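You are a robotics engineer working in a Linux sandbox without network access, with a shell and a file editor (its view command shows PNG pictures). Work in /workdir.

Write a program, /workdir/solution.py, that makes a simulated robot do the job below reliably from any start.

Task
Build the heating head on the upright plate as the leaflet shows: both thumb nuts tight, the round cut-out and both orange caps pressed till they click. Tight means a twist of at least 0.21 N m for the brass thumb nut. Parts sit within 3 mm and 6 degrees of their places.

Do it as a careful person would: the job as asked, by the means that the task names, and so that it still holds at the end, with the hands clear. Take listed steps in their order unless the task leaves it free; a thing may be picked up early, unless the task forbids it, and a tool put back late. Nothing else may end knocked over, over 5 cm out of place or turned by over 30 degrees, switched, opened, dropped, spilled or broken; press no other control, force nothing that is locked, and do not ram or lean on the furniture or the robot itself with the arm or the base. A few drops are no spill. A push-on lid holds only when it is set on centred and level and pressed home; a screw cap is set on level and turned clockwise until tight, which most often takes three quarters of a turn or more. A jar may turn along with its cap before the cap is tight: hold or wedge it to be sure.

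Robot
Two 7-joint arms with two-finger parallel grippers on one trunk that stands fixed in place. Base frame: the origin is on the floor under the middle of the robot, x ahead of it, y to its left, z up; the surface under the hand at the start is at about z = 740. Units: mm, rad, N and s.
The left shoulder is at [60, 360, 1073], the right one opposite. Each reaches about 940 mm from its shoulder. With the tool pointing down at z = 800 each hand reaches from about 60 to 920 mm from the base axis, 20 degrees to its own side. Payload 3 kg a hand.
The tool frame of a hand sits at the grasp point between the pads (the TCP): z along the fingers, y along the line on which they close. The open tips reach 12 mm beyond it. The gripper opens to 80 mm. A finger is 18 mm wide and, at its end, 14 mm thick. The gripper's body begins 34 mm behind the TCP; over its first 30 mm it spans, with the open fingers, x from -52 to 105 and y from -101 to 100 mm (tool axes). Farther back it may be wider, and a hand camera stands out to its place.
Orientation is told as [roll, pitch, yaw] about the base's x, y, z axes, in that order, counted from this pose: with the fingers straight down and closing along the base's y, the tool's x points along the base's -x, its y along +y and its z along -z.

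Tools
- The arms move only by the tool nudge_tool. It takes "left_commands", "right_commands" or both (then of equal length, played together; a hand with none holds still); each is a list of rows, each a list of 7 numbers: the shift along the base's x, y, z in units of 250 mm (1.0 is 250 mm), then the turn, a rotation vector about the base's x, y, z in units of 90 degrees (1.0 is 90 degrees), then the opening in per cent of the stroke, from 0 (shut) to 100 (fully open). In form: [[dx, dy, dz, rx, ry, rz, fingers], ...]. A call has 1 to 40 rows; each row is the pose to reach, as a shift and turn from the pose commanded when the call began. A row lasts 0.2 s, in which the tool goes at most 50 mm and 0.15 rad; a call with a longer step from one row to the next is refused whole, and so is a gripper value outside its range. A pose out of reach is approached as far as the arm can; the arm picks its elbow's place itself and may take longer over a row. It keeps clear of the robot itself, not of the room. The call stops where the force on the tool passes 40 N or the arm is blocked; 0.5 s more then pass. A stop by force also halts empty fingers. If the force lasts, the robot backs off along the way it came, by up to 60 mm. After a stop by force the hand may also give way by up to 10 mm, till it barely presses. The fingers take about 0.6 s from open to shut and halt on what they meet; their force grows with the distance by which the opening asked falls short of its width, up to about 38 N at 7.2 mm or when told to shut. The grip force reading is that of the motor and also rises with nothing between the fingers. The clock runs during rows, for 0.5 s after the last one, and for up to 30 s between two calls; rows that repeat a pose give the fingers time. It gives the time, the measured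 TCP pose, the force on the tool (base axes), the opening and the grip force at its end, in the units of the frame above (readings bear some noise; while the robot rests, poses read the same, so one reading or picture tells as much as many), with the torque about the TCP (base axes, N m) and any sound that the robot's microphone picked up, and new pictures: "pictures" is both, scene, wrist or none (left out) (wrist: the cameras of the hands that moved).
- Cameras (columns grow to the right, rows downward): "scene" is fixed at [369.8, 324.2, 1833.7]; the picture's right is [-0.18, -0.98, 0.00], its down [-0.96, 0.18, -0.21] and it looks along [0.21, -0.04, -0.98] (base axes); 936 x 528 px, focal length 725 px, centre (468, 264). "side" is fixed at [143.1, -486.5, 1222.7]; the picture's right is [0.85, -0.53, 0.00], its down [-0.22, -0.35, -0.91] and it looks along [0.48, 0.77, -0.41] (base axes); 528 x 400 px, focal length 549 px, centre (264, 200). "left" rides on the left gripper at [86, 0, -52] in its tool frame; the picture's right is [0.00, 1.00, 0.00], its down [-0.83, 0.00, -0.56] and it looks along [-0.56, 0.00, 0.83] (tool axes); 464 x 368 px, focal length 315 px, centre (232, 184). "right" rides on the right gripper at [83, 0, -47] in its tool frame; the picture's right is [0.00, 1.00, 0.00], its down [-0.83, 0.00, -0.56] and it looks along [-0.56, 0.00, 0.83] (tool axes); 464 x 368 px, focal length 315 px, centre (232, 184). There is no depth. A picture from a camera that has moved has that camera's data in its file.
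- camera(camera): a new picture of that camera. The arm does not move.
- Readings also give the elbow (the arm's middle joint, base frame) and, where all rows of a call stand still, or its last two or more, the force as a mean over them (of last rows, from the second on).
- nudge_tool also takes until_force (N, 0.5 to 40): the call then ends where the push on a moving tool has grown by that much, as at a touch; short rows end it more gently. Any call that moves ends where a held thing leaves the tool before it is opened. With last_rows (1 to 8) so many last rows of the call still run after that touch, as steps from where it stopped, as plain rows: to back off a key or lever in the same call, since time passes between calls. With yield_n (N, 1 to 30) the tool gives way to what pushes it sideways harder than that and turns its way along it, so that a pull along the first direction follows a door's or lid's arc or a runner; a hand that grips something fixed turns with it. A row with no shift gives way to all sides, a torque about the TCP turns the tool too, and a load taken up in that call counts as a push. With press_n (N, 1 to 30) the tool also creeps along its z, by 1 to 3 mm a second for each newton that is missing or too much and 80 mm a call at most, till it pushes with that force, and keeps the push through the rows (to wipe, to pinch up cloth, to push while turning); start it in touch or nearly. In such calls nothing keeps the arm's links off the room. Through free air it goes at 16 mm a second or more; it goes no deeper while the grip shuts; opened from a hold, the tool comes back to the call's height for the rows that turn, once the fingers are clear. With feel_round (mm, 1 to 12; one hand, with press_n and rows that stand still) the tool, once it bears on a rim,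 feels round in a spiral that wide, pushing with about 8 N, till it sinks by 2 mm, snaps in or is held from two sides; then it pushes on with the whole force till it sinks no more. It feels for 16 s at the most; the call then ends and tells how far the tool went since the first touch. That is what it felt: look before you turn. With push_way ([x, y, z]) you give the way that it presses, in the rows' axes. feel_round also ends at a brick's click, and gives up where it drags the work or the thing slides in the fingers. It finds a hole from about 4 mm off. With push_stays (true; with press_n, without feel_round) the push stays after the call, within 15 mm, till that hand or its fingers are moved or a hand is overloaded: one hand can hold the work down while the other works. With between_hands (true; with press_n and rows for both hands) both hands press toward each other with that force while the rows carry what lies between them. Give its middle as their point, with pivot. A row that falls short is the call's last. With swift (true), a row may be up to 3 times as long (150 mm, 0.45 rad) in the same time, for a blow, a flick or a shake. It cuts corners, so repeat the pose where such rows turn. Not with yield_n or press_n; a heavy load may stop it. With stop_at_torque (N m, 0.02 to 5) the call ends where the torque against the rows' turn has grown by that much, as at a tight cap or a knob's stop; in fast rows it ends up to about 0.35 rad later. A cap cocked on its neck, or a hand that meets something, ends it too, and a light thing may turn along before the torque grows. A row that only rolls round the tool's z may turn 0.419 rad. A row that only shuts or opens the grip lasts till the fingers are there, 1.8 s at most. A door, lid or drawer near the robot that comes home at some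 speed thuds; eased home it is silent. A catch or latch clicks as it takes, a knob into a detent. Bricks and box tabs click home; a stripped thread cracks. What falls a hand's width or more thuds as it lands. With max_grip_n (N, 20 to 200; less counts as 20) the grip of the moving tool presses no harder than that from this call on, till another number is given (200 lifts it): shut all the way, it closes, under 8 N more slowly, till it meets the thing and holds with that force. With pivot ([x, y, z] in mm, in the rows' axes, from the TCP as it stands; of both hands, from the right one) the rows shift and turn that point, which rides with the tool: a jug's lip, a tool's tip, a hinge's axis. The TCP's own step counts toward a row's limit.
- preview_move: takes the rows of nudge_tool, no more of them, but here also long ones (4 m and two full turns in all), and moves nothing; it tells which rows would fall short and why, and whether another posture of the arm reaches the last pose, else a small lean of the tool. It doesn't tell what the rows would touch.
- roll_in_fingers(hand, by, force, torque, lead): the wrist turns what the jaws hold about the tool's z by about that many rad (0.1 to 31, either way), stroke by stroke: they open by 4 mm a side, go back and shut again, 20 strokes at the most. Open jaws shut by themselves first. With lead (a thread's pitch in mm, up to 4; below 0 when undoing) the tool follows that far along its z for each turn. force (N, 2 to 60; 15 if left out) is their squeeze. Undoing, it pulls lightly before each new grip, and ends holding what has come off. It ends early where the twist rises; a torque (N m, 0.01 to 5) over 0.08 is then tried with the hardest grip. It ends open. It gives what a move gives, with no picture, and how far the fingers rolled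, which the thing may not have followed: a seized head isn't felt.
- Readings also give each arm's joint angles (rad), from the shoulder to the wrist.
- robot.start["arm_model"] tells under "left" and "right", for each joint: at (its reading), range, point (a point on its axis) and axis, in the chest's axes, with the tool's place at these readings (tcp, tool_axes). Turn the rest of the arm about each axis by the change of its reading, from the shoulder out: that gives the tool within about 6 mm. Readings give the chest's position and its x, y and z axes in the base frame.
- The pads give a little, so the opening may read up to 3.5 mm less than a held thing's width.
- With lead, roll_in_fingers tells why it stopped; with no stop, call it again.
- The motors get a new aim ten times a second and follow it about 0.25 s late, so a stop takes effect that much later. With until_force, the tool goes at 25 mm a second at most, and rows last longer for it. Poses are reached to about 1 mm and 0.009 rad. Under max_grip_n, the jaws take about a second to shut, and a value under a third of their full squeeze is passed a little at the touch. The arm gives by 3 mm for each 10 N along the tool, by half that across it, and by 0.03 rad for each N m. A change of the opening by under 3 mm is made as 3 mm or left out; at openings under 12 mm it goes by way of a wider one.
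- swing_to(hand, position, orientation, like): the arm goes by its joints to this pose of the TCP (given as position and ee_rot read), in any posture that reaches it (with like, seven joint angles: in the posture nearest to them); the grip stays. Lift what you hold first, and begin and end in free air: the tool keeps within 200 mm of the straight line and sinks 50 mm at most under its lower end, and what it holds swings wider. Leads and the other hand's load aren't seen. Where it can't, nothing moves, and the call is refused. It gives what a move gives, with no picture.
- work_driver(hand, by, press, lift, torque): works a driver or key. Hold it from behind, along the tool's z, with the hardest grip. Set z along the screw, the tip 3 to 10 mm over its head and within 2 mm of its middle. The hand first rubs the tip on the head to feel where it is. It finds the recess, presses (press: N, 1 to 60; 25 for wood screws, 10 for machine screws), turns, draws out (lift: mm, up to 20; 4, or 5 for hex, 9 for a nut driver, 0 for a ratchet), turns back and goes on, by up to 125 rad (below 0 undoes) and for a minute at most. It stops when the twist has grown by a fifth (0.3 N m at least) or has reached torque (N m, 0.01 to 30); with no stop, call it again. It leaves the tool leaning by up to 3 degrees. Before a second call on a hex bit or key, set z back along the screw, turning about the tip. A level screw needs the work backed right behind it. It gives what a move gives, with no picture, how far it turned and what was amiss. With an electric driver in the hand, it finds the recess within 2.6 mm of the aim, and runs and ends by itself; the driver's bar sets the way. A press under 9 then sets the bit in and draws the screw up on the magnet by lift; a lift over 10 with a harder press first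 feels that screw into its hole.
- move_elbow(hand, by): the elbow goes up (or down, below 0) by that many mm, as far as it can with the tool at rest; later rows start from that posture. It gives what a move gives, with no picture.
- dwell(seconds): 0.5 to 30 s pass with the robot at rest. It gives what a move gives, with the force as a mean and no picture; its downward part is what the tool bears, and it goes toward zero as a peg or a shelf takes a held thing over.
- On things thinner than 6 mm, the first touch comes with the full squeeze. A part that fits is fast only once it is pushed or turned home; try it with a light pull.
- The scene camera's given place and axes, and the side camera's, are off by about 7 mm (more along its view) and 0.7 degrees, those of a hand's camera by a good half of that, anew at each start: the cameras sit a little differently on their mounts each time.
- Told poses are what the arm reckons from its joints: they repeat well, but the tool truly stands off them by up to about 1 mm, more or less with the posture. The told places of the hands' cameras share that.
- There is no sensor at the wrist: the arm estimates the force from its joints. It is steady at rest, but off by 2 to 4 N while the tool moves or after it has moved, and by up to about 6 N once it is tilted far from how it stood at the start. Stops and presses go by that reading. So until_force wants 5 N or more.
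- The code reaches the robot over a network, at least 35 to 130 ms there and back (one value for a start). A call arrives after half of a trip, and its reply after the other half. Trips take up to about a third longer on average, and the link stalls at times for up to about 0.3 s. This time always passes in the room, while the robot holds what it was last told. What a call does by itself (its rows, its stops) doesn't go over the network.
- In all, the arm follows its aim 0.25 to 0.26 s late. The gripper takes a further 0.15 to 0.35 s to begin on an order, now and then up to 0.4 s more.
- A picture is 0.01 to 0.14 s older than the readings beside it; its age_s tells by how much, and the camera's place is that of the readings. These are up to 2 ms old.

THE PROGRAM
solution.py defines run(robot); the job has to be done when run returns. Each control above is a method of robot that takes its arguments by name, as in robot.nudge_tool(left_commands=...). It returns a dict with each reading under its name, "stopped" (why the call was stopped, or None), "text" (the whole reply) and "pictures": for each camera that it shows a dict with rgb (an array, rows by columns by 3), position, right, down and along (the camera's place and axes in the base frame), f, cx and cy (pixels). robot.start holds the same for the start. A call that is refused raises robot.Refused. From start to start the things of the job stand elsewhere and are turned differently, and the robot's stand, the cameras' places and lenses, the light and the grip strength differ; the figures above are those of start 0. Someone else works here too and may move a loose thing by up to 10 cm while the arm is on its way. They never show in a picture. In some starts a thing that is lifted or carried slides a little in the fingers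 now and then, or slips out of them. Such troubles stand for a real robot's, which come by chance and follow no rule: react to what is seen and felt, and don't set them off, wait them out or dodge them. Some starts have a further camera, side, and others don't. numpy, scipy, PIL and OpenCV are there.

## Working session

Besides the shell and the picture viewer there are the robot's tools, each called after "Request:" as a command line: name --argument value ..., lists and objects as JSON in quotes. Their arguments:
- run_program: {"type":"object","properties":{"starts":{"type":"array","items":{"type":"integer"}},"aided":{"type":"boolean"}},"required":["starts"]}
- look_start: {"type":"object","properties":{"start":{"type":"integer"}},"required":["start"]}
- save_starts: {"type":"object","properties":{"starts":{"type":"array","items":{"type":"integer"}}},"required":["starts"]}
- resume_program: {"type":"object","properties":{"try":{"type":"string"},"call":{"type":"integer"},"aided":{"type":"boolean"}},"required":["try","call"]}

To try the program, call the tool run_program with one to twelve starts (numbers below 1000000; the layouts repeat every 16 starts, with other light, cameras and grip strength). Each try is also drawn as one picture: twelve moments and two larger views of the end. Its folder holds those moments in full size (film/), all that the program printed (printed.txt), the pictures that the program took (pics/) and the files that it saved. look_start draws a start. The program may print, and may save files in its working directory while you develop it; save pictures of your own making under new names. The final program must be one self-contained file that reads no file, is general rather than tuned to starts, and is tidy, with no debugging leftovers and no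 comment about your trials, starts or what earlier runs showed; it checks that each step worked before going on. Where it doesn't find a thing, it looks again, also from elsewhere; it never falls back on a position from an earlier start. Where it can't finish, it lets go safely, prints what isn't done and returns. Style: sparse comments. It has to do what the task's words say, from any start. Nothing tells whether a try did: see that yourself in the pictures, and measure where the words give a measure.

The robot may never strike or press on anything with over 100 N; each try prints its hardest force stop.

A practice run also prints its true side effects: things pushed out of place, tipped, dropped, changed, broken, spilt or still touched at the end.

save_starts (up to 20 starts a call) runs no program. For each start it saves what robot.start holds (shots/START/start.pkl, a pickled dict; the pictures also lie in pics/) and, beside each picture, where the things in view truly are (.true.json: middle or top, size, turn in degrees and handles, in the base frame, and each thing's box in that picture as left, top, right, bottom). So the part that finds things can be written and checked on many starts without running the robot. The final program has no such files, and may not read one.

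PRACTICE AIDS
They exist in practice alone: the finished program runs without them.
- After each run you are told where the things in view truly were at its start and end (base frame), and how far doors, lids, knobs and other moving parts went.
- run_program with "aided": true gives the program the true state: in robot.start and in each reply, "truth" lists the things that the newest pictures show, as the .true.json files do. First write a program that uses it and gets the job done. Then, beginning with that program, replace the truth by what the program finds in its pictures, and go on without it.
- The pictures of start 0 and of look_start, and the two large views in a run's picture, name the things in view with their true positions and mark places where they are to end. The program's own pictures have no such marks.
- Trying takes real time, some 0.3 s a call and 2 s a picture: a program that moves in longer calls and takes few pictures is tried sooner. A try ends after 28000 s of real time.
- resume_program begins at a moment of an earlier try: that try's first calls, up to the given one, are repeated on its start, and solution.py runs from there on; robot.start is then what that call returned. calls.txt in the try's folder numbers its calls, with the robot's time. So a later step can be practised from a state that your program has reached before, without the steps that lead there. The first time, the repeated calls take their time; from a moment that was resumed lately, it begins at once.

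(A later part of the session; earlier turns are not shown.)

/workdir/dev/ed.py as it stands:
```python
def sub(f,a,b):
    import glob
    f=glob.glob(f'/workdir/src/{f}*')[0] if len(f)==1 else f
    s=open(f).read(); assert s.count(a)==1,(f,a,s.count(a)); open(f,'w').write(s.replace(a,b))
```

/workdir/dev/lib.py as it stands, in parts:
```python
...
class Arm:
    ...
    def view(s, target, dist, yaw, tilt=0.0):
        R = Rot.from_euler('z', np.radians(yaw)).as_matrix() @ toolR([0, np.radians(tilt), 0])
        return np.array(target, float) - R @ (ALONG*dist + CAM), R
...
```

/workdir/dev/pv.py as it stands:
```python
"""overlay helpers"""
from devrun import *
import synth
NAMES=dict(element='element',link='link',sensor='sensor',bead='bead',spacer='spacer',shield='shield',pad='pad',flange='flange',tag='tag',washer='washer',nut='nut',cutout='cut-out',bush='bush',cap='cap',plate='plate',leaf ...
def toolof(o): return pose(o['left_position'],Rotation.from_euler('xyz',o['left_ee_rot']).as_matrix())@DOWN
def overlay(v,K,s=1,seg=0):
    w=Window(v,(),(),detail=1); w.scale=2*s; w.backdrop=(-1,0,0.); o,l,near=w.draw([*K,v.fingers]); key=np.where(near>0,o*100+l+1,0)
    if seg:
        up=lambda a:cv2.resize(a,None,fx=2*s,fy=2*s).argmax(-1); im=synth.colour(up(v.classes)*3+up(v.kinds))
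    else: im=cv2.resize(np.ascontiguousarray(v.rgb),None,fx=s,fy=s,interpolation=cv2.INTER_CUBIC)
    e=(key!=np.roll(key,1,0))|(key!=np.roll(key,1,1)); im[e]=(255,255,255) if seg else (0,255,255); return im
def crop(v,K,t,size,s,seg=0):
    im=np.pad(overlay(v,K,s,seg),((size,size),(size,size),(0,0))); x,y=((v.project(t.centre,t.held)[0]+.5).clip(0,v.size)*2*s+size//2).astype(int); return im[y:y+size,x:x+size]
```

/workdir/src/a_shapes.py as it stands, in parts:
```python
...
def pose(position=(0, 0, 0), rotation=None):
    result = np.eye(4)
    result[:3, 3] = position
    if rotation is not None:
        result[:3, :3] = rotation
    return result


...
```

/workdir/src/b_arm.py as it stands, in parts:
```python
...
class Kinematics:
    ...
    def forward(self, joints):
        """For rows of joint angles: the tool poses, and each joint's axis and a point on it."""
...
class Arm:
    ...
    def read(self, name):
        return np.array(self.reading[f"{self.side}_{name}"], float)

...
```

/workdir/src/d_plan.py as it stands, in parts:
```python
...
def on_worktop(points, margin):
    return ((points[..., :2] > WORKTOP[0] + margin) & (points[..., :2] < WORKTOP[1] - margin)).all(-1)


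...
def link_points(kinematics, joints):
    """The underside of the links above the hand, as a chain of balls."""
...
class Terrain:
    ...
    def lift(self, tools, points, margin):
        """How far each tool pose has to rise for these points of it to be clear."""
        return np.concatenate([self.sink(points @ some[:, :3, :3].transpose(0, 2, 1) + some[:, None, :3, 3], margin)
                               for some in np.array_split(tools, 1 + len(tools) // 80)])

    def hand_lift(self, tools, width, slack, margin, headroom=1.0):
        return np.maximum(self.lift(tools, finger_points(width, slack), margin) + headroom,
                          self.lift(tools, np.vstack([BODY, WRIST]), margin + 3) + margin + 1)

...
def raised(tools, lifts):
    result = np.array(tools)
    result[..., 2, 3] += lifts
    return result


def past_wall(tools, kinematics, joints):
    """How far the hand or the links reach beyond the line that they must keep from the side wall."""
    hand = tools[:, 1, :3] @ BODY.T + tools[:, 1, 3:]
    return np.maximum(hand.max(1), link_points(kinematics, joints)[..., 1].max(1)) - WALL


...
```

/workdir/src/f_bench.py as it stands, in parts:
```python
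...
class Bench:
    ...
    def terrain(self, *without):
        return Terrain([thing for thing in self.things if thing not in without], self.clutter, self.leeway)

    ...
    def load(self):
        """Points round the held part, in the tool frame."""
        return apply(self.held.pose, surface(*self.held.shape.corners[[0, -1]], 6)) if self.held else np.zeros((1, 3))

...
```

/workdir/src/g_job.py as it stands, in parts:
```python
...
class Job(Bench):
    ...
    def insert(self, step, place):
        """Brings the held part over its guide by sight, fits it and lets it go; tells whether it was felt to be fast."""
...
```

```bash
cd /workdir; cat src/a_shapes.py
```

```text
"""Builds the heating head on the upright plate with the left arm.

A small segmentation network labels the hand camera's pictures, shape models are fitted to
those labels, and each part is picked and placed along collision-checked moves.
Units are mm, rad and N; a pose is a 4x4 matrix in the base frame.
"""
import base64
import io
import itertools
import lzma
from contextlib import suppress
from dataclasses import dataclass
from functools import cache, cached_property, partial
from operator import attrgetter

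import cv2
import numpy as np
from numpy.linalg import inv as inverse
from scipy import ndimage
from scipy.spatial.transform import Rotation
from scipy.special import softmax

cv2.setNumThreads(1)

# ---------------------------------------------------------------- poses

X, Y, Z = np.eye(3)
DEG = np.pi / 180


def pose(position=(0, 0, 0), rotation=None):
    result = np.eye(4)
    result[:3, 3] = position
    if rotation is not None:
        result[:3, :3] = rotation
    return result


def shift(x=0.0, y=0.0, z=0.0):
    return pose((x, y, z))


def spin(vector):
    return cv2.Rodrigues(np.asarray(vector, float))[0]


def turn(axis, angle):
    return pose(rotation=spin(np.multiply(axis, angle)))


def rotvec(matrix):
    return Rotation.from_matrix(matrix[:3, :3]).as_rotvec()


def apply(frame, points):
    return np.asarray(points) @ frame[:3, :3].T + frame[:3, 3]


def norm(vector):
    return float(np.linalg.norm(vector))


def unit(vector):
    return np.asarray(vector, float) / max(norm(vector), 1e-9)


def angle_between(a, b):
    return float(np.arccos(np.clip(unit(a) @ unit(b), -1, 1)))


def wrap(angle):
    return (angle + np.pi) % (2 * np.pi) - np.pi


def heading(vector):
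    return float(np.arctan2(vector[1], vector[0]))


# ---------------------------------------------------------------- shapes

CLASSES = ("background rubber base plate rod wood tube link sensor bead spacer shield pad "
           "flange tag washer nut cutout bush cap leaflet clutter").split()
SIDE, FACE, MARK = range(3)
TABLE, PLATE_HEIGHT, STUD, WELL, PIN = 740.0, 113.7, 56.0, 37.0, 19.0
RED_DOT = (-11.05, WELL, -14)
EITHER_WAY_UP = ("bead", "spacer", "washer", "pad")


class Mesh:
    """Triangles, each labelled with a class and with the kind of surface that it is."""

    def __init__(self, triangles, labels):
        self.triangles = np.asarray(triangles, float).reshape(-1, 3, 3)
        self.labels = np.broadcast_to(labels, len(self.triangles))

    @cached_property
    def corners(self):
        """The corners of the box round it."""
        return np.array(list(itertools.product(*zip(self.triangles.min((0, 1)), self.triangles.max((0, 1))))))

    @cached_property
    def radius(self):
        return norm(np.ptp(self.corners, axis=0)[:2]) / 2

    @cached_property
    def samples(self):
        """Some points spread evenly over it, and their classes."""
        points = (np.array([(6, 1, 1), (1, 6, 1), (1, 1, 6)]) / 8 @ self.triangles).reshape(-1, 3)
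        chosen, distances = [0], np.full(len(points), np.inf)
        while len(chosen) < 50:
            distances = np.minimum(distances, np.linalg.norm(points - points[chosen[-1]], axis=1))
            chosen.append(distances.argmax())
        return points[chosen], self.labels[np.array(chosen) // 3] // 3

    def __add__(self, other):
        return join([self, other])

    def at(self, frame):
        return Mesh(apply(frame, self.triangles), self.labels)


def join(meshes):
    return Mesh(np.concatenate([m.triangles for m in meshes]), np.concatenate([m.labels for m in meshes]))


def label(name, kind):
    return CLASSES.index(name) * 3 + kind


def band(lower, upper, name, kind):
    """The surface between two closed loops that run counterclockwise about z."""
    lower_next, upper_next = np.roll(lower, -1, 0), np.roll(upper, -1, 0)
    triangles = np.concatenate([np.stack([lower, lower_next, upper_next], 1),
                                np.stack([lower, upper_next, upper], 1)])
    area = np.cross(triangles[:, 1] - triangles[:, 0], triangles[:, 2] - triangles[:, 0])
    return Mesh(triangles[np.abs(area).sum(1) > 1e-6], label(name, kind))


def loop(outline, z):
    return np.column_stack([outline, np.full(len(outline), z)])


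def circle(radius, count=24):
    angles = np.arange(count) * 2 * np.pi / count
    return np.column_stack([np.cos(angles), np.sin(angles)]) * radius * (1.006 if count == 24 else 1)


def rectangle(x, y, corner=0.0):
    signs = np.array([(1, 1), (-1, 1), (-1, -1), (1, -1)])
    if not corner:
        return signs * (x, y)
    angles = (np.arange(4)[:, None] + np.linspace(0, 1, 5)) * np.pi / 2
    arcs = np.stack([np.cos(angles), np.sin(angles)], -1) * corner
    return (arcs + signs[:, None] * (x - corner, y - corner)).reshape(-1, 2)


def lid(outline, z, name, kind, up=True):
    rim, centre = loop(outline, z), loop(outline * 0 + outline.mean(0), z)
    return band(rim, centre, name, kind) if up else band(centre, rim, name, kind)


def prism(outline, low, high, name, ends=FACE):
    return (band(loop(outline, low), loop(outline, high), name, SIDE)
            + lid(outline, high, name, ends) + lid(outline, low, name, ends, False))


def lathe(name, profile, marks=(), count=24):
    """A turned shape from (radius, z) points; marks are the numbers of its marked segments."""
    return join([band(loop(circle(r0, count), z0), loop(circle(r1, count), z1), name,
                      MARK if i in marks else FACE if z0 == z1 else SIDE)
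                 for i, ((r0, z0), (r1, z1)) in enumerate(zip(profile, profile[1:]))])


def sleeve(name, radius, height, bore, chamfer):
    return lathe(name, [(0, 0), (bore, 0), (radius - chamfer, 0), (radius, chamfer), (radius, height - chamfer),
                        (radius - chamfer, height), (bore, height), (0, height)], (0, 6))


def openings(name, holes, low, high):
    return join([lid(circle(radius) + (0, y), z, name, MARK, up)
                 for y, radius in holes for z, up in ((high + 0.05, True), (low - 0.05, False)) if np.isfinite(z)])


def four_holes(outer, inner):
    return [(-STUD, outer), (-PIN, inner), (PIN, inner), (STUD, outer)]


def rod(radius, low, high, tip):
    return lathe("rod", [(radius, low), (radius, high - tip), (radius - 0.5 * tip, high), (0, high + 0.01)], count=12)


def element_mesh():
    angles = np.linspace(0, np.pi, 9)
    spokes = np.column_stack([0 * angles, -np.cos(angles), -np.sin(angles)])
    spokes = np.vstack([spokes[:1], spokes, spokes[-1:]])
    centres = spokes * PIN + (0, 0, PIN + 4)
    centres[[0, -1], 2] = 64
    section = circle(3.95, 12)
    rings = [c + section[:, :1] * X - section[:, 1:] * s for c, s in zip(centres, spokes)]
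    pieces = [band(b, a, "tube", SIDE) for a, b in zip(rings, rings[1:])]
    for y in (-PIN, PIN):
        pieces += [lid(section + (0, y), 64, "tube", SIDE), rod(2, 64, 120, 2).at(shift(y=y))]
    return join(pieces)


def tag_mesh():
    ring = circle(8)
    blade = np.vstack([ring[18:], ring[:7], [(-19, 8), (-19, -8)]])
    return (prism(blade, 0, 1.8, "tag") + openings("tag", [(0, 3.4)], 0, 1.8)
            + prism(rectangle(5, 6, 2.5), -38, -19, "tag", SIDE).at(shift(z=5) @ turn(Y, 90 * DEG)))


def plate_mesh():
    """The origin lies in the middle of the top; the red dot faces -x and lies towards +y."""
    dot = lid(circle(7), 0, "plate", MARK).at(pose(RED_DOT) @ turn(Y, -90 * DEG))
    return join([prism(rectangle(11, 70), -74, 0, "plate"), dot,
                 openings("plate", [(-WELL, 3.5), (WELL, 4)], -np.inf, 0),
                 lid(rectangle(4.5, 23.5, 3), 0.05, "plate", MARK),
                 rod(2.95, 0, 48, 1.2).at(shift(y=STUD)), rod(2.95, 0, 48, 1.2).at(shift(y=-STUD))])


def holder_mesh():
    return prism(rectangle(21.5, 80.5), 10, 40, "plate") + prism(rectangle(45, 95), 0, 10, "base")


def board_mesh():
    pieces = [prism(rectangle(48, 84), 0, 8, "wood"), prism(rectangle(4, 5) + (8, 50), 8, 16, "wood", SIDE)]
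    pieces += [prism(circle(2, 8) + (-28, y), 8, 13, "rod", SIDE) for y in (-66, -22, 22, 66)]
    for y in (-50, 50):
        pieces += [prism(circle(5, 12) + (26, y), 8, 16, "wood", SIDE),
                   prism(circle(2, 8) + (26, y), 16, 21, "rod", SIDE)]
    return join(pieces)


def rack_mesh():
    holes = openings("wood", [(-62, 4.8), (-22, 4.8), (22, 3.8), (62, 3.4)], -np.inf, 34).at(shift(-28))
    return prism(rectangle(48, 80), 0, 34, "wood") + holes + lid(rectangle(4.7, 24) + (30, 0), 34.05, "wood", MARK)


MESHES = {
    "plate": plate_mesh(), "holder": holder_mesh(), "rack": rack_mesh(), "board": board_mesh(),
    "leaflet": prism(rectangle(148.5, 210), -3, 0, "leaflet", SIDE).at(shift(z=5) @ turn(Y, -60 * DEG) @ shift(148.5)),
    "element": element_mesh(), "tag": tag_mesh(),
    "link": lathe("link", [(0, 0), (2.7, 0.01), (3.5, 0.8), (3.5, 22), (6.5, 22.01), (6.5, 36.2), (5.7, 37), (0, 37)]),
    "sensor": lathe("sensor", [(0, 0), (2.2, 0.01), (3, 1), (3, 30)])
    + lathe("sensor", [(0, 30), (6.7, 30.01), (6.7, 41.7), (5.7, 42.5), (0, 42.51)], count=6)
    + lathe("sensor", [(3.9, 42.5), (3.9, 45.3), (3.3, 46), (0, 46)], (0, 1, 2)),
    "bead": sleeve("bead", 7.5, 13, 3.4, 0.7),
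    "spacer": sleeve("spacer", 8, 18, 4.4, 0.7),
    "washer": sleeve("washer", 7.9, 1.8, 3.4, 0.2),
    "nut": lathe("nut", [(0, 0), (3.7, 0), (7, 0), (7, 5), (13.3, 5), (14, 5.7), (14, 14.3), (13.3, 15),
                         (3.7, 15), (0, 15)], (0, 8)),
    "cutout": lathe("cutout", [(0, 0), (7.2, 0), (8, 0.8), (8, 6), (8, 16.1), (7.3, 16.8), (2.5, 16.8), (2.5, 19.8),
                               (0, 19.81)], (0, 1, 2)),
    "bush": lathe("bush", [(0, 0), (3, 0), (4.5, 0), (4.5, 8), (7.5, 8), (7.5, 18.3), (6.8, 19), (3.4, 19),
                           (0, 19)], (0, 7)),
    "cap": lathe("cap", [(0, 0), (3.2, 0), (6.5, 0), (6.5, 14), (4.7, 16), (0, 16)], (0,)),
    "shield": prism(rectangle(26.5, 74), 10, 12, "shield") + openings("shield", four_holes(3.5, 5.4), 10, 12)
    + join([prism(rectangle(1, 74) + (x, 0), 0, 10, "shield", SIDE) for x in (-25.5, 25.5)]),
    "pad": prism(rectangle(22, 72, 3), 0, 10, "pad") + openings("pad", four_holes(3.5, 5.4), 0, 10),
    "flange": prism(rectangle(25, 74, 6), 0, 10, "flange") + openings("flange", four_holes(3.5, 5.4), 0, 10)
    + openings("flange", [(0, 8.4)], -np.inf, 10)
    + join([prism(rectangle(21, 1) + (0, y), 10, 13, "flange", SIDE) for y in (-66.5, -45.5, 45.5, 66.5)]),
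}
MESHES["stand"] = MESHES["holder"] + MESHES["plate"].at(shift(z=PLATE_HEIGHT))


def finger_mesh():
    """The finger on the +y side of the tool frame, with the jaws shut."""
    outline = rectangle(8.4, 8) + (0, -2.3)
    end = prism(outline, 0.2, 9.6, "rubber", SIDE) + prism(outline, 9.6, 14, "background", SIDE)
    knee, root = rectangle(8.4, 3.65) + (0, 11.85), rectangle(10.5, 5) + (0, 22.7)
    return end.at(turn(X, -90 * DEG)) + band(loop(root, -26), loop(knee, -5.7), "background", SIDE)


FINGER = finger_mesh()


def fingers(width):
    one = FINGER.at(shift(y=width / 2))
    return one + one.at(turn(Z, np.pi))


class Thing:
    """A shape at a pose in the base frame or, while it is held, in the tool frame."""

    def __init__(self, name, frame, held=False, shape=None):
        self.name, self.pose, self.held, self.shape = name, frame, held, shape or MESHES[name]
        self.score, self.shunned, self.place = 0.0, [], np.eye(4)
        self.gripped, self.firm = 0.0, False

    @property
    def mesh(self):
        return self.shape.at(self.pose)

    @property
    def centre(self):
        return apply(self.pose, self.shape.corners.mean(0))

    def move(self, twist):
        """Shifts it by the first three numbers and turns it about its centre by the last three."""
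        self.pose = pose(self.centre + twist[:3], spin(twist[3:])) @ pose(-self.centre) @ self.pose


def expand(counts):
    """For runs of the given lengths: each item's run and its place in that run."""
    owner = np.repeat(np.arange(len(counts)), counts)
    return owner, np.arange(len(owner)) - (np.cumsum(counts) - counts)[owner]


def rasterize(triangles, focal, centre, size):
    """Per pixel, the number of the nearest triangle (-1 for none) and its inverse depth."""
    width, height = size
    u, v, w = (triangles @ np.array([[focal, 0, 0], [0, focal, 0], [*centre, 1]])).T
    ahead, rows = w.min(0) > 1, v / np.maximum(w, 1)
    top = np.where(ahead, np.ceil(rows.min(0)), 0).clip(0, height)
    bottom = np.where(ahead, np.floor(rows.max(0)), height).clip(-1, height - 1)
    ids = np.flatnonzero((bottom >= top) & (w.max(0) > 1) & (u.max(0) >= 0) & ((u - width * w).min(0) < 0))
    u, v, w = u[:, ids], v[:, ids], w[:, ids]
    i, j = [2, 0, 1], [1, 2, 0]
    a, b, c = v[i] * w[j] - w[i] * v[j], w[i] * u[j] - u[i] * w[j], u[i] * v[j] - v[i] * u[j]
    volume = (c * w).sum(0)
    owner, row = expand(np.where(volume > 1e-3, bottom[ids] - top[ids] + 1, 0).astype(int))
    y = top[ids][owner] + row
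    slope, offset = np.where(a == 0, 1e-12, a)[:, owner], b[:, owner] * y + c[:, owner]
    cut = -offset / slope
    left = np.ceil(np.where(slope > 0, cut, 0).max(0) - 1e-6).clip(0, width)
    right = np.floor(np.where(slope < 0, cut, width).min(0) + 1e-6).clip(-1, width - 1)
    step = slope.sum(0) / volume[owner] * 2.0 ** 30
    first = step * left + offset.sum(0) / volume[owner] * 2.0 ** 30
    span, column = expand((right - left + 1).clip(0).astype(int))
    keys = (first[span] + step[span] * column).astype(np.int64) << 20 | (ids[owner] + 1)[span]
    buffer = np.zeros(width * height, np.int64)
    np.maximum.at(buffer, (y * width + left).astype(int)[span] + column, keys)
    buffer = buffer.reshape(height, width)
    return (buffer & 0xFFFFF) - 1, (buffer >> 20) / 2.0 ** 30
```

```bash
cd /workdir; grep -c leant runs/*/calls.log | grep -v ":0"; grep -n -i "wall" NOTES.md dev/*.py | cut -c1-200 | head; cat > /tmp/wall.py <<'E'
import sys,glob; sys.path.insert(0,'/workdir/dev')
from devrun import *
for r in sorted(glob.glob('/workdir/runs/03[4-9]_*')):
    r=r.split('/')[-1]; L=harness.load(r,False); st=L[0][1]
    K=Kinematics(st['arm_model']['left'],pose(st['chest position'],np.transpose(st['chest axes'])))
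    q=np.array([v['o']['left_joint angles'] for k,v in L if k=='call' and 'left_joint angles' in v['o']])
    T=K.forward(q)[0]; y=past_wall(T,K,q)+WALL
    S=[v for k,v in L if k=='state']
    sy=[t[1][:2,3] for t in S[0]['things'] if t[0]=='holder'][0]
    lx=link_points(K,q)[...,0].max(1)
    print(r,int(r.split('start')[1])%16,sy.round(),'max y',y.max().round(),(y.max()-sy[1]).round(),'max x',(lx.max()-sy[0]).round())
E
python3 /tmp/wall.py | sort -k8 -n | tail -12
```

```text
runs/012_start0/calls.log:2
runs/027_start0/calls.log:3
runs/028_start104/calls.log:12
runs/028_start96/calls.log:9
runs/031_start112/calls.log:3
dev/synth.py:12: tape=((175,168,162),0,0,.04,'text'),wall=((180,175,172),0,0,.06,'cloud'),floor=((40,110,90),0,0,.2,'patch'),bench=((32,32,36),0,.02,.1,None),robot=((205,205,208),0,.15,.04,None),
dev/synth.py:233:    mat[Pw[:,0]>r.uniform(1000,1150)]=MI['wall']; mat[Pw[:,1]>r.uniform(900,1050)]=MI['wall']; mat[Pw[:,0]<r.uniform(150,300)]=MI[r.choice(['floor','bench','wall'])]
034_start140 12 [655. 300.] max y 956.0 656.0 max x 174.0
036_start173 13 [655. 300.] max y 964.0 665.0 max x 178.0
035_start144 0 [655. 300.] max y 975.0 674.0 max x 162.0
039_start220 12 [654. 300.] max y 979.0 679.0 max x 182.0
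034_start130 2 [605. 250.] max y 937.0 686.0 max x 192.0
038_start194 2 [606. 250.] max y 937.0 686.0 max x 192.0
039_start211 3 [605. 250.] max y 936.0 686.0 max x 231.0
034_start143 15 [606. 250.] max y 937.0 687.0 max x 199.0
037_start179 3 [605. 250.] max y 937.0 687.0 max x 151.0
037_start191 15 [605. 250.] max y 938.0 687.0 max x 176.0
035_start147 3 [605. 250.] max y 938.0 688.0 max x 222.0
036_start162 2 [605. 250.] max y 978.0 729.0 max x 189.0
```

```bash
cd /workdir; cat > /tmp/slips.py <<'E'
import glob,re
for f in sorted(glob.glob('/workdir/runs/0[23]*/calls.log')):
    L=open(f).read().split('\n'); t0=None
    for i,l in enumerate(L):
        if l.startswith('# seize'):
            name=l.split()[2].split(':')[0]; t0=None; wait=True; n0=i
        m=re.match(r'(\d+) t=(\d+) l (\S+) d=\(([^)]*)\) g=(\S+).*-> \(([^)]*)\)',l)
        if m and t0 is None and m.group(5)=='0.0': t0=int(m.group(2)); p0=m.group(6)
        if 'left the tool' in l and m and not any('TEST DROP' in x for x in L[n0:i]):
            print(f.split('/')[3],name,'call',m.group(1),'dt',int(m.group(2))-(t0 or 0),'from',p0,'at',m.group(6),'d',m.group(4), 'uf' if 'until_force' in l else '')
E
python3 /tmp/slips.py
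```

```text
028_start96 shield call 226 dt 1 from 721.2 547.7 753.1 at 720.6 547.7 783.1 d 0.0 0.0 30.0 
029_start102 spacer call 230 dt 4 from 463.6 158.6 757.3 at 462.8 158.6 937.6 d 106.3 362.6 156.6 
031_start119 flange call 310 dt 2 from 772.8 24.9 754.2 at 772.5 25.0 784.4 d 0.0 0.0 30.0 
031_start119 washer call 420 dt 6 from 506.7 69.5 752.3 at 504.6 69.5 767.1 d -0.1 -0.1 -40.1 
034_start129 shield call 360 dt 5 from 456.1 737.2 755.3 at 520.7 649.5 838.9 d -16.7 5.1 87.7 
034_start136 shield call 350 dt 4 from 491.7 624.0 753.3 at 583.3 536.0 823.3 d 156.3 -224.9 157.9 
034_start136 nut call 611 dt 4 from 554.9 145.7 758.1 at 574.2 164.3 814.6 d 105.2 194.4 157.1 
034_start136 cutout call 715 dt 9 from 839.3 678.0 757.5 at 503.5 425.9 816.6 d -56.2 -294.7 266.4 
034_start137 spacer call 215 dt 2 from 403.9 214.0 756.5 at 403.8 213.7 786.3 d 0.0 0.0 30.0 
034_start137 spacer call 307 dt 6 from 401.3 135.1 758.3 at 493.1 182.0 824.6 d 163.8 155.8 157.3 
036_start164 tag call 564 dt 5 from 438.3 93.5 753.0 at 492.3 138.2 815.4 d 137.7 223.5 157.0 
037_start181 spacer call 187 dt 6 from 575.1 -29.4 757.8 at 499.8 6.5 815.6 d -115.1 29.6 27.3 
037_start185 spacer call 79 dt 5 from 404.1 215.4 759.3 at 425.5 179.4 818.0 d 41.0 -94.8 28.9 
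038_start192 spacer call 271 dt 30 from 757.5 258.6 765.3 at 483.4 260.1 773.1 d 0.0 0.0 -15.7 uf
038_start192 pad call 431 dt 5 from 440.0 93.7 753.2 at 574.5 231.8 894.7 d 159.7 203.2 167.5 
038_start196 washer call 465 dt 5 from 564.9 22.5 760.3 at 582.7 160.5 905.9 d 8.9 243.7 149.1 
038_start206 spacer call 273 dt 4 from 358.0 299.9 758.0 at 388.7 282.5 816.0 d 257.7 -11.8 157.8 
038_start206 tag call 489 dt 6 from 592.0 139.1 765.8 at 503.3 50.5 814.9 d -94.8 -91.4 19.5 
```

```bash
cd /workdir/dev; cat > /tmp/e.py <<'E'
import sys; sys.path.insert(0,'/workdir/dev')
from ed import sub
sub('d','''WORKTOP = np.array([(290, -200), (900, 950)])
''','''WORKTOP, TABLE_ROUND_STAND = np.array([(290, -200), (900, 950)]), np.array([(-405, -1000), (375, 555)])
''')
sub('d','''def on_worktop(points, margin):
    return ((points[..., :2] > WORKTOP[0] + margin) & (points[..., :2] < WORKTOP[1] - margin)).all(-1)
''','''def within(area, points, margin):
    return ((points[..., :2] > area[0] + margin) & (points[..., :2] < area[1] - margin)).all(-1)
''')
sub('d','''        self.maps, self.leeway = {0: np.maximum(np.float32(600 + 1e4 * near), clutter)}, leeway
''','''        self.maps, self.leeway = {0: np.maximum(np.float32(600 + 1e4 * near), clutter)}, leeway
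        self.areas = [WORKTOP, *[TABLE_ROUND_STAND + thing.pose[:2, 3] for thing in things if thing.name == "holder"]]

    def on_table(self, points, margin):
        return np.all([within(area, points, margin) for area in self.areas], 0)
''')
sub('d','~on_worktop(places, 90)','~terrain.on_table(places, 90)')
sub('d','and on_worktop(part.centre + path[-1], 30)','and terrain.on_table(part.centre + path[-1], 30)')
sub('e','''margin = -150 if name == "leaflet" else -20''','''margin = -150 if name == "leaflet" else -80''')
sub('e','on_worktop(thing.centre, margin)','within(WORKTOP, thing.centre, margin)')
E
python3 /tmp/e.py; awk 'length>120{print FILENAME": "FNR": "$0}' ../src/*.py; sed -n 1,60p joblab.py | cut -c1-220; ls -la ../data | tail -30
```

```text
../src/c_sight.py: 272:     slopes[:, -9:-3] = -np.hstack([pulls @ view.mount.pose[:3, :3].T, np.cross(points, pulls) @ view.mount.pose[:3, :3].T])
../src/e_scene.py: 67:                 hits = np.flatnonzero(ray[:, 2] < self.ground.heights(ray) + min(size[2] / 2, 16 if size[0] < 80 else 99))
../src/f_bench.py: 97:         lift = max(terrain.hand_lift(tool[None], self.arm.width, 0, 8, 8)[0], terrain.lift(tool[None], self.load(), 8)[0] + 8)
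../src/g_job.py: 165:         """Brings the held part over its guide by sight, fits it and lets it go; tells whether it was felt to be fast."""
"""labels for the pictures of job runs: joblab.py show RUN n,n.. | gen RUN.."""
from devrun import *
import pv,rv,synth
from lib import sheet
IGN=66; C=CLASSES.index
BALL=lathe('bead',[(np.sin(a),-np.cos(a)) for a in np.linspace(0,np.pi,7)],count=12)
def ball(c,r): return Thing('x',shift(*c),False,Mesh(BALL.triangles*r,IGN))
def short(x): return [k for k,v in pv.NAMES.items() if x['name'].endswith(v)][0]
def tl(P): return angle_between(P[:3,2],Z)/DEG
def tilt_off(name,P,x):
    a=tl(P); return min(abs(a-x['tilt']),abs(180-a-x['tilt'])) if name in EITHER_WAY_UP else abs(a-x['tilt'])
def mk(n,P,h=False,sc=0): t=Thing(n,P,h); t.score=sc; return t
EXTRA=('nut','cap','cutout')
class Run:
    def __init__(s,run):
        s.L=harness.load(run,False); s.S=[v for k,v in s.L if k=='state']; s.pics={v['n']:v for k,v in s.L if k=='pic' and v['side']=='left'}
        seen={}
        for st in s.S:
            for n,P,h,sc,hd in st['things']:
                if n in HOLDS and not hd: seen[P.tobytes()]=(mk(n,P,h,sc),st['n'])
        s.pool=list(seen.values()); f=f'/workdir/runs/{run}/extra.pkl'
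        if os.path.exists(f): s.pool+=[(mk(n,P,False,1.5),0) for n,P,sc in pickle.load(open(f,'rb'))]
    def scene(s,n):
        st=rv.state_for(s.L,n); v,K=rv.view_of(s.L,n,st); s.pics[n].pop('rgb'); heads=[t for t,x in zip(K,st['things']) if x[4]]
        fix=[t for t in K if t.name not in HOLDS and t not in heads]; plate=heads[0]; head=[plate]; loose=[]; held=None; U=[]; used=[]
        def seat(name,c):
            for sp in STEPS:
                if sp.name==name:
                    t=Thing(name,plate.pose@pose(sp.seat)); t.place=pose(sp.seat)
                    if norm(t.centre-c)<(3.2 if name!='tag' else 6): return t
        holding=[t for t in K if t.held]
        for x in v.truth or []:
            name,c=short(x),np.array(x['centre']); t=seat(name,c); used.append((name,c))
            if t and x['tilt']%180<8 or t and name in EITHER_WAY_UP and x['tilt']>172:
                if name=='sensor': t.place=t.place@turn(Z,x['yaw']*DEG-heading(plate.pose[:3,0]))
                own=[h for h in heads if h.name==name and norm(h.centre-c)<3]
                if own and name=='tag': t.place=inverse(plate.pose)@own[0].pose
                head.append(t); continue
            if norm(c-v.tool[:3,3])<(70 if name in LARGE else 35) and c[2]>TABLE+20 and holding and holding[0].name==name:
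                cand=[holding[0]]+[t for t,m in s.pool if t.held and t.name==name and abs(m-n)<25]
                e=[norm(apply(v.tool,t.centre)-c)+.15*tilt_off(name,v.tool@t.pose,x)+.3*(i>0) for i,t in enumerate(cand)]
                if min(e)<3.0: held=mk(name,cand[np.argmin(e)].pose,True); continue
            else:
                if name=='washer' and 30<x['tilt']<70 and abs(c[2]-754)<2:
                    b=[t for t in K if t.name=='board']; pts=b[0].mesh.triangles.reshape(-1,3); pts=pts[(pts[:,2]>755)&(np.linalg.norm((pts-c)[:,:2],axis=1)<22)]
                    if len(pts):
                        P=pose(c+(0,0,.3))@turn(Z,heading(c-pts.mean(0)))@turn(Y,x['tilt']*DEG)@shift(z=-.9); loose.append(mk(name,P)); continue
                cand=[t for t,m in s.pool if not t.held and t.name==name and norm(t.centre-c)<2.6 and tilt_off(name,t.pose,x)<8]
                if cand: b=max(cand,key=lambda t:t.score-.1*norm(t.centre-c)); loose.append(mk(name,b.pose)); continue
                if x['tilt']<3 and name not in LARGE+('tag',): loose.append(mk(name,pose(c-MESHES[name].corners.mean(0)))); continue
            U.append(ball(c,norm(np.ptp(MESHES[name].corners,axis=0))/2+3))
        odd=[]
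        for name in EXTRA:
            w=lambda t:apply(v.tool,t.centre) if t.held else t.centre
            c=[t for t in K if t.name==name and not any(norm(w(t)-p)<(9 if m==name else 6) for m,p in used) and (t.held or t in heads or t.centre[2]<775 and t.score>.5 and t.centre[0]>295 and t.centre[1]>-150)]
            if not c: odd.append(name); continue
            t=max(c,key=lambda t:t.score+2*t.held+(t in heads))
            if t.held: held=t
            elif t in heads: t.place=inverse(plate.pose)@t.pose; q=seat(name,t.centre); head.append(q or t)
            else:
-rw-r--r--  1 agent agent 12107584 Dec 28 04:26 syn_22_4.pkl
-rw-r--r--  1 agent agent 11906853 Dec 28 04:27 syn_22_5.pkl
-rw-r--r--  1 agent agent 12016569 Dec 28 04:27 syn_22_6.pkl
-rw-r--r--  1 agent agent 12107766 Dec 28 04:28 syn_22_7.pkl
-rw-r--r--  1 agent agent 12074723 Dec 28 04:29 syn_22_8.pkl
-rw-r--r--  1 agent agent 11973524 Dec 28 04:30 syn_22_9.pkl
-rw-r--r--  1 agent agent 11185262 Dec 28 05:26 syn_23_0.pkl
-rw-r--r--  1 agent agent 11421104 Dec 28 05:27 syn_23_1.pkl
-rw-r--r--  1 agent agent 11117307 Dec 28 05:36 syn_23_10.pkl
-rw-r--r--  1 agent agent 11290909 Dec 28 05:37 syn_23_11.pkl
-rw-r--r--  1 agent agent 11462336 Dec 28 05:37 syn_23_12.pkl
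-rw-r--r--  1 agent agent 11336758 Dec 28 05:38 syn_23_13.pkl
-rw-r--r--  1 agent agent 11350139 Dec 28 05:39 syn_23_14.pkl
-rw-r--r--  1 agent agent 11340345 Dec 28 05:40 syn_23_15.pkl
-rw-r--r--  1 agent agent 11167322 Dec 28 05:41 syn_23_16.pkl
-rw-r--r--  1 agent agent 11366269 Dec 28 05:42 syn_23_17.pkl
-rw-r--r--  1 agent agent 11089140 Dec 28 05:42 syn_23_18.pkl
-rw-r--r--  1 agent agent 11229977 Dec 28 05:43 syn_23_19.pkl
-rw-r--r--  1 agent agent 11347556 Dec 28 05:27 syn_23_2.pkl
-rw-r--r--  1 agent agent 11302371 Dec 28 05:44 syn_23_20.pkl
-rw-r--r--  1 agent agent 11320269 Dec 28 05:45 syn_23_21.pkl
-rw-r--r--  1 agent agent 11387677 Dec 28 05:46 syn_23_22.pkl
-rw-r--r--  1 agent agent 11102675 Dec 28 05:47 syn_23_23.pkl
-rw-r--r--  1 agent agent 11373704 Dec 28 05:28 syn_23_3.pkl
-rw-r--r--  1 agent agent 11434250 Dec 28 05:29 syn_23_4.pkl
-rw-r--r--  1 agent agent 11292602 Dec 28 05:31 syn_23_5.pkl
-rw-r--r--  1 agent agent 11535011 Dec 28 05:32 syn_23_6.pkl
-rw-r--r--  1 agent agent 11328258 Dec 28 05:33 syn_23_7.pkl
-rw-r--r--  1 agent agent 11204536 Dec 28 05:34 syn_23_8.pkl
-rw-r--r--  1 agent agent 11334783 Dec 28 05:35 syn_23_9.pkl
```

```bash
cd /workdir/dev; cat > /tmp/e.py <<'E'
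import sys; sys.path.insert(0,'/workdir/dev')
from ed import sub
sub('c','''    slopes[:, -9:-3] = -np.hstack([pulls @ view.mount.pose[:3, :3].T, np.cross(points, pulls) @ view.mount.pose[:3, :3].T])
''','''    slopes[:, -9:-3] = -np.hstack([rows @ view.mount.pose[:3, :3].T for rows in (pulls, np.cross(points, pulls))])
''')
sub('e','''        size, found = np.ptp(MESHES[name].corners, axis=0), []
''','''        size, found = np.ptp(MESHES[name].corners, axis=0), []
        height = size[2] / 2 if size[0] >= 80 else min(size[2] / 2, 16)
''')
sub('e',''' + min(size[2] / 2, 16 if size[0] < 80 else 99))''',''' + height)''')
sub('f','''        lift = max(terrain.hand_lift(tool[None], self.arm.width, 0, 8, 8)[0], terrain.lift(tool[None], self.load(), 8)[0] + 8)
        return raised(tool, max(lift, 0))
''','''        for_hand = terrain.hand_lift(tool[None], self.arm.width, 0, 8, 8)[0]
        return raised(tool, max(for_hand, terrain.lift(tool[None], self.load(), 8)[0] + 8, 0))
''')
sub('g','''"""Brings the held part over its guide by sight, fits it and lets it go; tells whether it was felt to be fast."""''','''"""Brings the held part over its guide by sight, fits it and lets go; tells whether it was felt to be fast."""''')
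E
python3 /tmp/e.py; awk 'length>120{print FILENAME": "FNR": "$0}' ../src/*.py; python3 -c "
from devrun import *
print({k:np.ptp(m.corners,axis=0)[[0,2]] for k,m in MESHES.items() if np.ptp(m.corners,axis=0)[0]>=80})"; sed -n '60,100p' joblab.py | cut -c1-250; ls ../data | grep real | tr '\n' ' '; du -sh ../data; grep -n "glob\|realp" net.py | cut -c1-250
```

```text
{'holder': array([90., 40.]), 'rack': array([96., 34.]), 'board': array([96., 21.]), 'leaflet': array([151.1, 258.7]), 'stand': array([ 90. , 161.7])}
            else:
                loose.append(t)
                if t.score<.65: odd.append(name)
        others=fix+loose+[held]*bool(held)
        whole=Thing('head',plate.pose,shape=join([p.shape.at(p.place) for p in head])); fit([whole],windows_on([whole],[v],others,detail=2),(1,1,.7,.004,.015,.015),(3,2,1.2),play=.05)
        for p in head: p.pose=whole.pose@p.place
        K=others+head; weak=[]
        for t in K:
            W=windows_on([t],[v],K,detail=2)
            if not W: continue
            t.score,area=agreement(t,W)
            if area<8 or t in loose and t.name in('element','spacer','bush') and tl(t.pose)>30: continue
            if t is not plate:
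                spread=(.5,.5,.3,.012,.012,.15 if t.name in('tag','sensor') else .01) if t in head else (.4,.3,.6,.01,.02,.01) if t.held else (.7,.7,.5,.01,.01,.01)
                P=t.pose; fit([t],W,spread,(2,1.5,1.2),play=.05); sc=agreement(t,W)[0]
                if sc<t.score-.01: t.pose=P
                else: t.score=sc
            if t.score<.45 and t.name in HOLDS: weak.append(t)
        for t in list(weak):
            if t.name in EXTRA and t in loose and t.score<.2 and not any(m==t.name and norm(t.centre-p)<4 for m,p in used): K.remove(t); weak.remove(t); U.append(ball(t.centre,20)); odd.append(t.name)
        return v,K,U,odd,weak
def labels(v,K,unknown=(),odd=(),weak=()):
    w=Window(v,(),(),detail=1); w.scale=4; w.backdrop=(-1,0,0.)
    o,l,near=w.draw([*K,v.fingers]); l=np.where(near>0,l,0).astype('u1')
    P=cv2.resize(v.classes,None,fx=4,fy=4,interpolation=cv2.INTER_LINEAR); best=P.argmax(-1); fg=P[...,0]<128
    u,r=np.meshgrid((np.arange(l.shape[1])+.5)/4-.5,(np.arange(l.shape[0])+.5)/4-.5); cam=v.camera()
    ray=np.dstack([(u-v.centre[0])/v.focal,(r-v.centre[1])/v.focal,np.ones_like(u)])@cam[:3,:3].T
    G=cam[:3,3]+ray*((TABLE-cam[2,3])/np.minimum(ray[...,2],-1e-3))[...,None]
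    D=lambda m,k:cv2.dilate(m.astype('u1'),cv2.getStructuringElement(cv2.MORPH_ELLIPSE,(2*k+1,2*k+1)))>0
    free=near==0; other=free&(G[...,1]<-60)&~D(l>2,6); onT=(G[...,0]>290)&(G[...,0]<1000)&(G[...,1]>-750)
    out=l.copy(); keep=np.isin(best,[C('wood'),C('leaflet'),C('base')])
    out[other&fg&onT]=np.where(keep,best*3,C('clutter')*3)[other&fg&onT]
    wood=other&(best==C('wood')); out[other&D(wood,3)&D(~wood,3)]=IGN; out[other&(best==C('leaflet'))]=IGN
    out[other&~onT&fg]=IGN; out[other&(np.abs(P[...,0]-128.)<70)]=IGN
    out[free&D(l//3==C('leaflet'),4)]=IGN
    lf=[t for t in K if t.name=='leaflet']; U=list(unknown)+[Thing('x',t.pose,False,Mesh(prism(rectangle(165,175)+(160,0),0,3,'bead').triangles,IGN)+Mesh(prism(rectangle(90,175)+(220,0),0,230,'bead').triangles,IGN)) for t in lf]
    if U:
        _,_,n2=w.draw(U); out[(n2>near)&((l//3!=C('leaflet'))|(n2>near*1.3))&(~free|~other|fg)]=IGN
        _,_,n3=w.draw(list(unknown)); out[n3>near]=IGN
    for n in odd: out[D((P[...,C(n)]>60)&~D((l>5)&(l//3!=C('wood'))&(l//3!=C('base')),3)&(G[...,0]>290)&(G[...,1]<950),12)]=IGN
    for t in weak:
real_j027_start0_0.pkl real_j027_start0_1.pkl real_j027_start0_2.pkl real_j027_start0_3.pkl real_j027_start0_4.pkl real_j027_start0_5.pkl real_j028_start104_0.pkl real_j028_start104_1.pkl real_j028_start104_2.pkl real_j028_start104_3.pkl real_j028_start96_0.pkl real_j028_start96_1.pkl real_j028_start96_2.pkl real_j028_start96_3.pkl real_j028_start97_0.pkl real_j028_start97_1.pkl real_j028_start97_2.pkl real_j028_start99_0.pkl real_j028_start99_1.pkl real_j029_start100_0.pkl real_j029_start100_1.pkl real_j029_start100_2.pkl real_j029_start100_3.pkl real_j029_start100_4.pkl real_j029_start101_0.pkl real_j029_start101_1.pkl real_j029_start101_2.pkl real_j029_start101_3.pkl real_j029_start102_0.pkl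 real_j029_start102_1.pkl real_j029_start102_2.pkl real_j029_start102_3.pkl real_j029_start102_4.pkl real_j029_start102_5.pkl real_j029_start103_0.pkl real_j029_start103_1.pkl real_j029_start103_2.pkl real_j029_start103_3.pkl real_j029_start105_0.pkl real_j029_start105_1.pkl real_j029_start105_2.pkl real_j029_start105_3.pkl real_j029_start105_4.pkl real_j029_start105_5.pkl real_j029_start106_0.pkl real_j029_start106_1.pkl real_j029_start106_2.pkl real_j029_start106_3.pkl real_j029_start106_4.pkl real_j031_start112_0.pkl real_j031_start112_1.pkl real_j031_start112_2.pkl real_j031_start112_3.pkl real_j031_start112_4.pkl real_j031_start113_0.pkl real_j031_start113_1.pkl real_j031_start113_2.pkl real_j031_start113_3.pkl real_j031_start115_0.pkl real_j031_start115_1.pkl real_j031_start115_2.pkl real_j031_start115_3.pkl real_j031_start115_4.pkl real_j031_start119_0.pkl real_j031_start119_1.pkl real_j031_start119_2.pkl real_j031_start119_3.pkl real_j031_start119_4.pkl real_j031_start123_0.pkl real_j031_start123_1.pkl real_j031_start123_2.pkl real_j031_start123_3.pkl real_j031_start123_4.pkl real_j031_start125_0.pkl real_j031_start125_1.pkl real_j031_start125_2.pkl real_j031_start125_3.pkl real_j031_start125_4.pkl real_j034_start129_0.pkl real_j034_start129_1.pkl real_j034_start129_2.pkl real_j034_start129_3.pkl real_j034_start129_4.pkl real_j034_start130_0.pkl real_j034_start130_1.pkl real_j034_start130_2.pkl real_j034_start130_3.pkl real_j034_start130_4.pkl real_j034_start136_0.pkl real_j034_start136_1.pkl real_j034_start136_2.pkl real_j034_start136_3.pkl real_j034_start136_4.pkl real_j034_start136_5.pkl real_j034_start137_0.pkl real_j034_start137_1.pkl real_j034_start137_2.pkl real_j034_start137_3.pkl real_j034_start137_4.pkl real_j034_start137_5.pkl real_j034_start140_0.pkl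 real_j034_start140_1.pkl real_j034_start140_2.pkl real_j034_start143_0.pkl real_j034_start143_1.pkl real_j034_start143_2.pkl real_j034_start143_3.pkl real_j034_start143_4.pkl real_j035_start144_0.pkl real_j035_start145_0.pkl real_j035_start147_0.pkl real_j035_start149_0.pkl real_j035_start152_0.pkl real_j035_start155_0.pkl real_j035_start158_0.pkl real_j035_start158_1.pkl real_j036_start160_0.pkl real_j036_start160_1.pkl real_j036_start160_2.pkl real_j036_start162_0.pkl real_j036_start162_1.pkl real_j036_start162_2.pkl real_j036_start164_0.pkl real_j036_start164_1.pkl real_j036_start164_2.pkl real_j036_start164_3.pkl real_j036_start166_0.pkl real_j036_start166_1.pkl real_j036_start166_2.pkl real_j036_start166_3.pkl real_j036_start167_0.pkl real_j036_start167_1.pkl real_j036_start167_2.pkl real_j036_start167_3.pkl real_j036_start170_0.pkl real_j036_start170_1.pkl real_j036_start170_2.pkl real_j036_start170_3.pkl real_j036_start170_4.pkl real_j036_start173_0.pkl real_j036_start173_1.pkl real_j036_start173_2.pkl real_j037_start177_0.pkl real_j037_start177_1.pkl real_j037_start179_0.pkl real_j037_start179_1.pkl real_j037_start181_0.pkl real_j037_start181_1.pkl real_j037_start184_0.pkl real_j037_start184_1.pkl real_j037_start185_0.pkl real_j037_start185_1.pkl real_j037_start187_0.pkl real_j037_start187_1.pkl real_j037_start188_0.pkl real_j037_start188_1.pkl real_j037_start191_0.pkl real_j037_start191_1.pkl real_k036_start160_0.pkl real_k036_start160_1.pkl real_k036_start160_2.pkl real_k036_start162_0.pkl real_k036_start162_1.pkl real_k036_start162_2.pkl real_k036_start164_0.pkl real_k036_start164_1.pkl real_k036_start164_2.pkl real_k036_start164_3.pkl real_k036_start166_0.pkl real_k036_start166_1.pkl real_k036_start166_2.pkl real_k036_start166_3.pkl real_k036_start167_0.pkl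 real_k036_start167_1.pkl real_k036_start167_2.pkl real_k036_start167_3.pkl real_k036_start170_0.pkl real_k036_start170_1.pkl real_k036_start170_2.pkl real_k036_start170_3.pkl real_k036_start170_4.pkl real_k036_start173_0.pkl real_k036_start173_1.pkl real_k036_start173_2.pkl real_k037_start177_0.pkl real_k037_start177_1.pkl real_k037_start179_0.pkl real_k037_start179_1.pkl real_k037_start181_0.pkl real_k037_start181_1.pkl real_k037_start184_0.pkl real_k037_start184_1.pkl real_k037_start185_0.pkl real_k037_start185_1.pkl real_k037_start187_0.pkl real_k037_start187_1.pkl real_k037_start188_0.pkl real_k037_start188_1.pkl real_k037_start191_0.pkl real_k037_start191_1.pkl real_l037_start177_0.pkl real_l037_start177_1.pkl real_l037_start179_0.pkl real_l037_start179_1.pkl real_l037_start181_0.pkl real_l037_start181_1.pkl real_l037_start184_0.pkl real_l037_start184_1.pkl real_l037_start185_0.pkl real_l037_start185_1.pkl real_l037_start187_0.pkl real_l037_start187_1.pkl real_l037_start188_0.pkl real_l037_start188_1.pkl real_l037_start191_0.pkl real_l037_start191_1.pkl real_s0.pkl real_s1.pkl real_s2.pkl real_s3.pkl real_s4.pkl 2.4G	../data
2:import sys,time,pickle,glob
89:            F=glob.glob(s.pat)
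114:def train(out,minutes,lr,start=None,realp=0.,seed=0,batch=6,n=112,wd=.02):
120:            real=r.random()<realp; x,c,k,w=example(*(DR if real else D).get(),r,n,real)
```

```bash
cd /workdir/dev; sed -n '100,130p' joblab.py | cut -c1-250; R38=$(ls ../runs | grep ^038_ | tr '\n' ' '); R39=$(ls ../runs | grep ^039_ | tr '\n' ' '); cp -r ../src /tmp/src_ok; timeout 300 python3 t7.py "range(16,18)" | tail -5 | cut -c1-200; nohup nice -n 10 sh -c "python3 joblab.py gen $R39 $R38; python3 net.py \"out='n8.pkl',minutes=45,lr=.0015,start='n7.pkl',realp=.6,seed=8\"" > n8.log 2>&1 &
sleep 1; ./mk "drops=('nut','cutout','bush','cap'),limit=260"
```

```text
    for t in weak:
        m=o==K.index(t); out[D(m,2)&D(~m,2)]=IGN
    return out
def paint(l): return np.where((l==IGN)[...,None],np.array([0,90,90],'u1'),synth.colour(np.where(l==IGN,0,l)))
def white(v): return (v.rgb*v.mount.gains).clip(0,255).astype('u1')
RARE=np.array([0,.02,.03,.06,.7,.03,.3,1,1,.8,2,.2,.12,.12,1.2,2,.7,1.5,2,1,.02,.12,0])
def crops(v,lab,r,n):
    im=white(v); cl=np.minimum(lab[2::4,2::4]//3,22); cnt=np.bincount(cl.ravel(),minlength=23); p=(RARE/np.sqrt(cnt+16))[cl]
    err=(1-np.take_along_axis(v.classes,np.minimum(cl,21)[...,None],-1)[...,0]/255)*(cl<22); err=cv2.erode(err,np.ones((2,2)))**2
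    e=err*(RARE[cl]+RARE[v.classes.argmax(-1)]+.03); p=(p/(p.sum()+1e-9)+e/(e.sum()+30)).ravel()+1e-9; out=[]
    for i in r.choice(len(p),n,p=p/p.sum()):
        y,x=(np.array(divmod(i,cl.shape[1]))*2+r.normal(0,18,2)-72).astype(int).clip(0,(368-144,464-144))
        out.append((cv2.imencode('.jpg',im[y:y+144,x:x+144],[cv2.IMWRITE_JPEG_QUALITY,98,cv2.IMWRITE_JPEG_SAMPLING_FACTOR,cv2.IMWRITE_JPEG_SAMPLING_FACTOR_444])[1].tobytes(),cv2.imencode('.png',lab[2*y:2*y+288,2*x:2*x+288])[1].tobytes()))
    return out
if __name__=='__main__':
    if sys.argv[1]=='show':
        R=Run(sys.argv[2]); cols=[]
        for n in eval(sys.argv[3]+','):
            v,K,U,odd,weak=R.scene(n); print(n,len(U),odd,[d(t) for t in weak]); lab=labels(v,K,U,odd,weak); cols.append(np.vstack([pv.overlay(v,K,1),paint(lab)[::2,::2]]))
        cv2.imwrite('/workdir/v/a.png',np.hstack(cols)[...,::-1])
    else:
        r=np.random.default_rng(1)
        for run in sys.argv[2:]:
            R=Run(run); A=[]; last=R.S[-1]['n']; dull=0
            for n,p in R.pics.items():
                if n<4 or n>last or not p.get('truth'): continue
                v,K,U,odd,weak=R.scene(n); close=min(norm(v.camera()[:3,3]-(apply(v.tool,t.centre) if t.held else t.centre)) for t in K if t.name in HOLDS)<190
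                A+=crops(v,labels(v,K,U,odd,weak),r,12 if close else 7)
            A=[A[i] for i in r.permutation(len(A))]
            for f in glob.glob(f'/workdir/data/real_j{run}_*.pkl'): os.remove(f)
            k=max(1,round(len(A)/400))
16 16s spacer:18.3[-162   18  -12]sw-0.9rp18 pad:11.1[-97  -1   3]sw0.0rp-1 cap:11.8[104  30   0]sw0.0rp117 cap:NONE[661 461 747]
17 7s link:5.7[-165   20    0]sw0.45rp20 tag:3.0[-177    0    0]sw0.0rp0 cutout:11.0[2 0 0]sw0.0rp90
```

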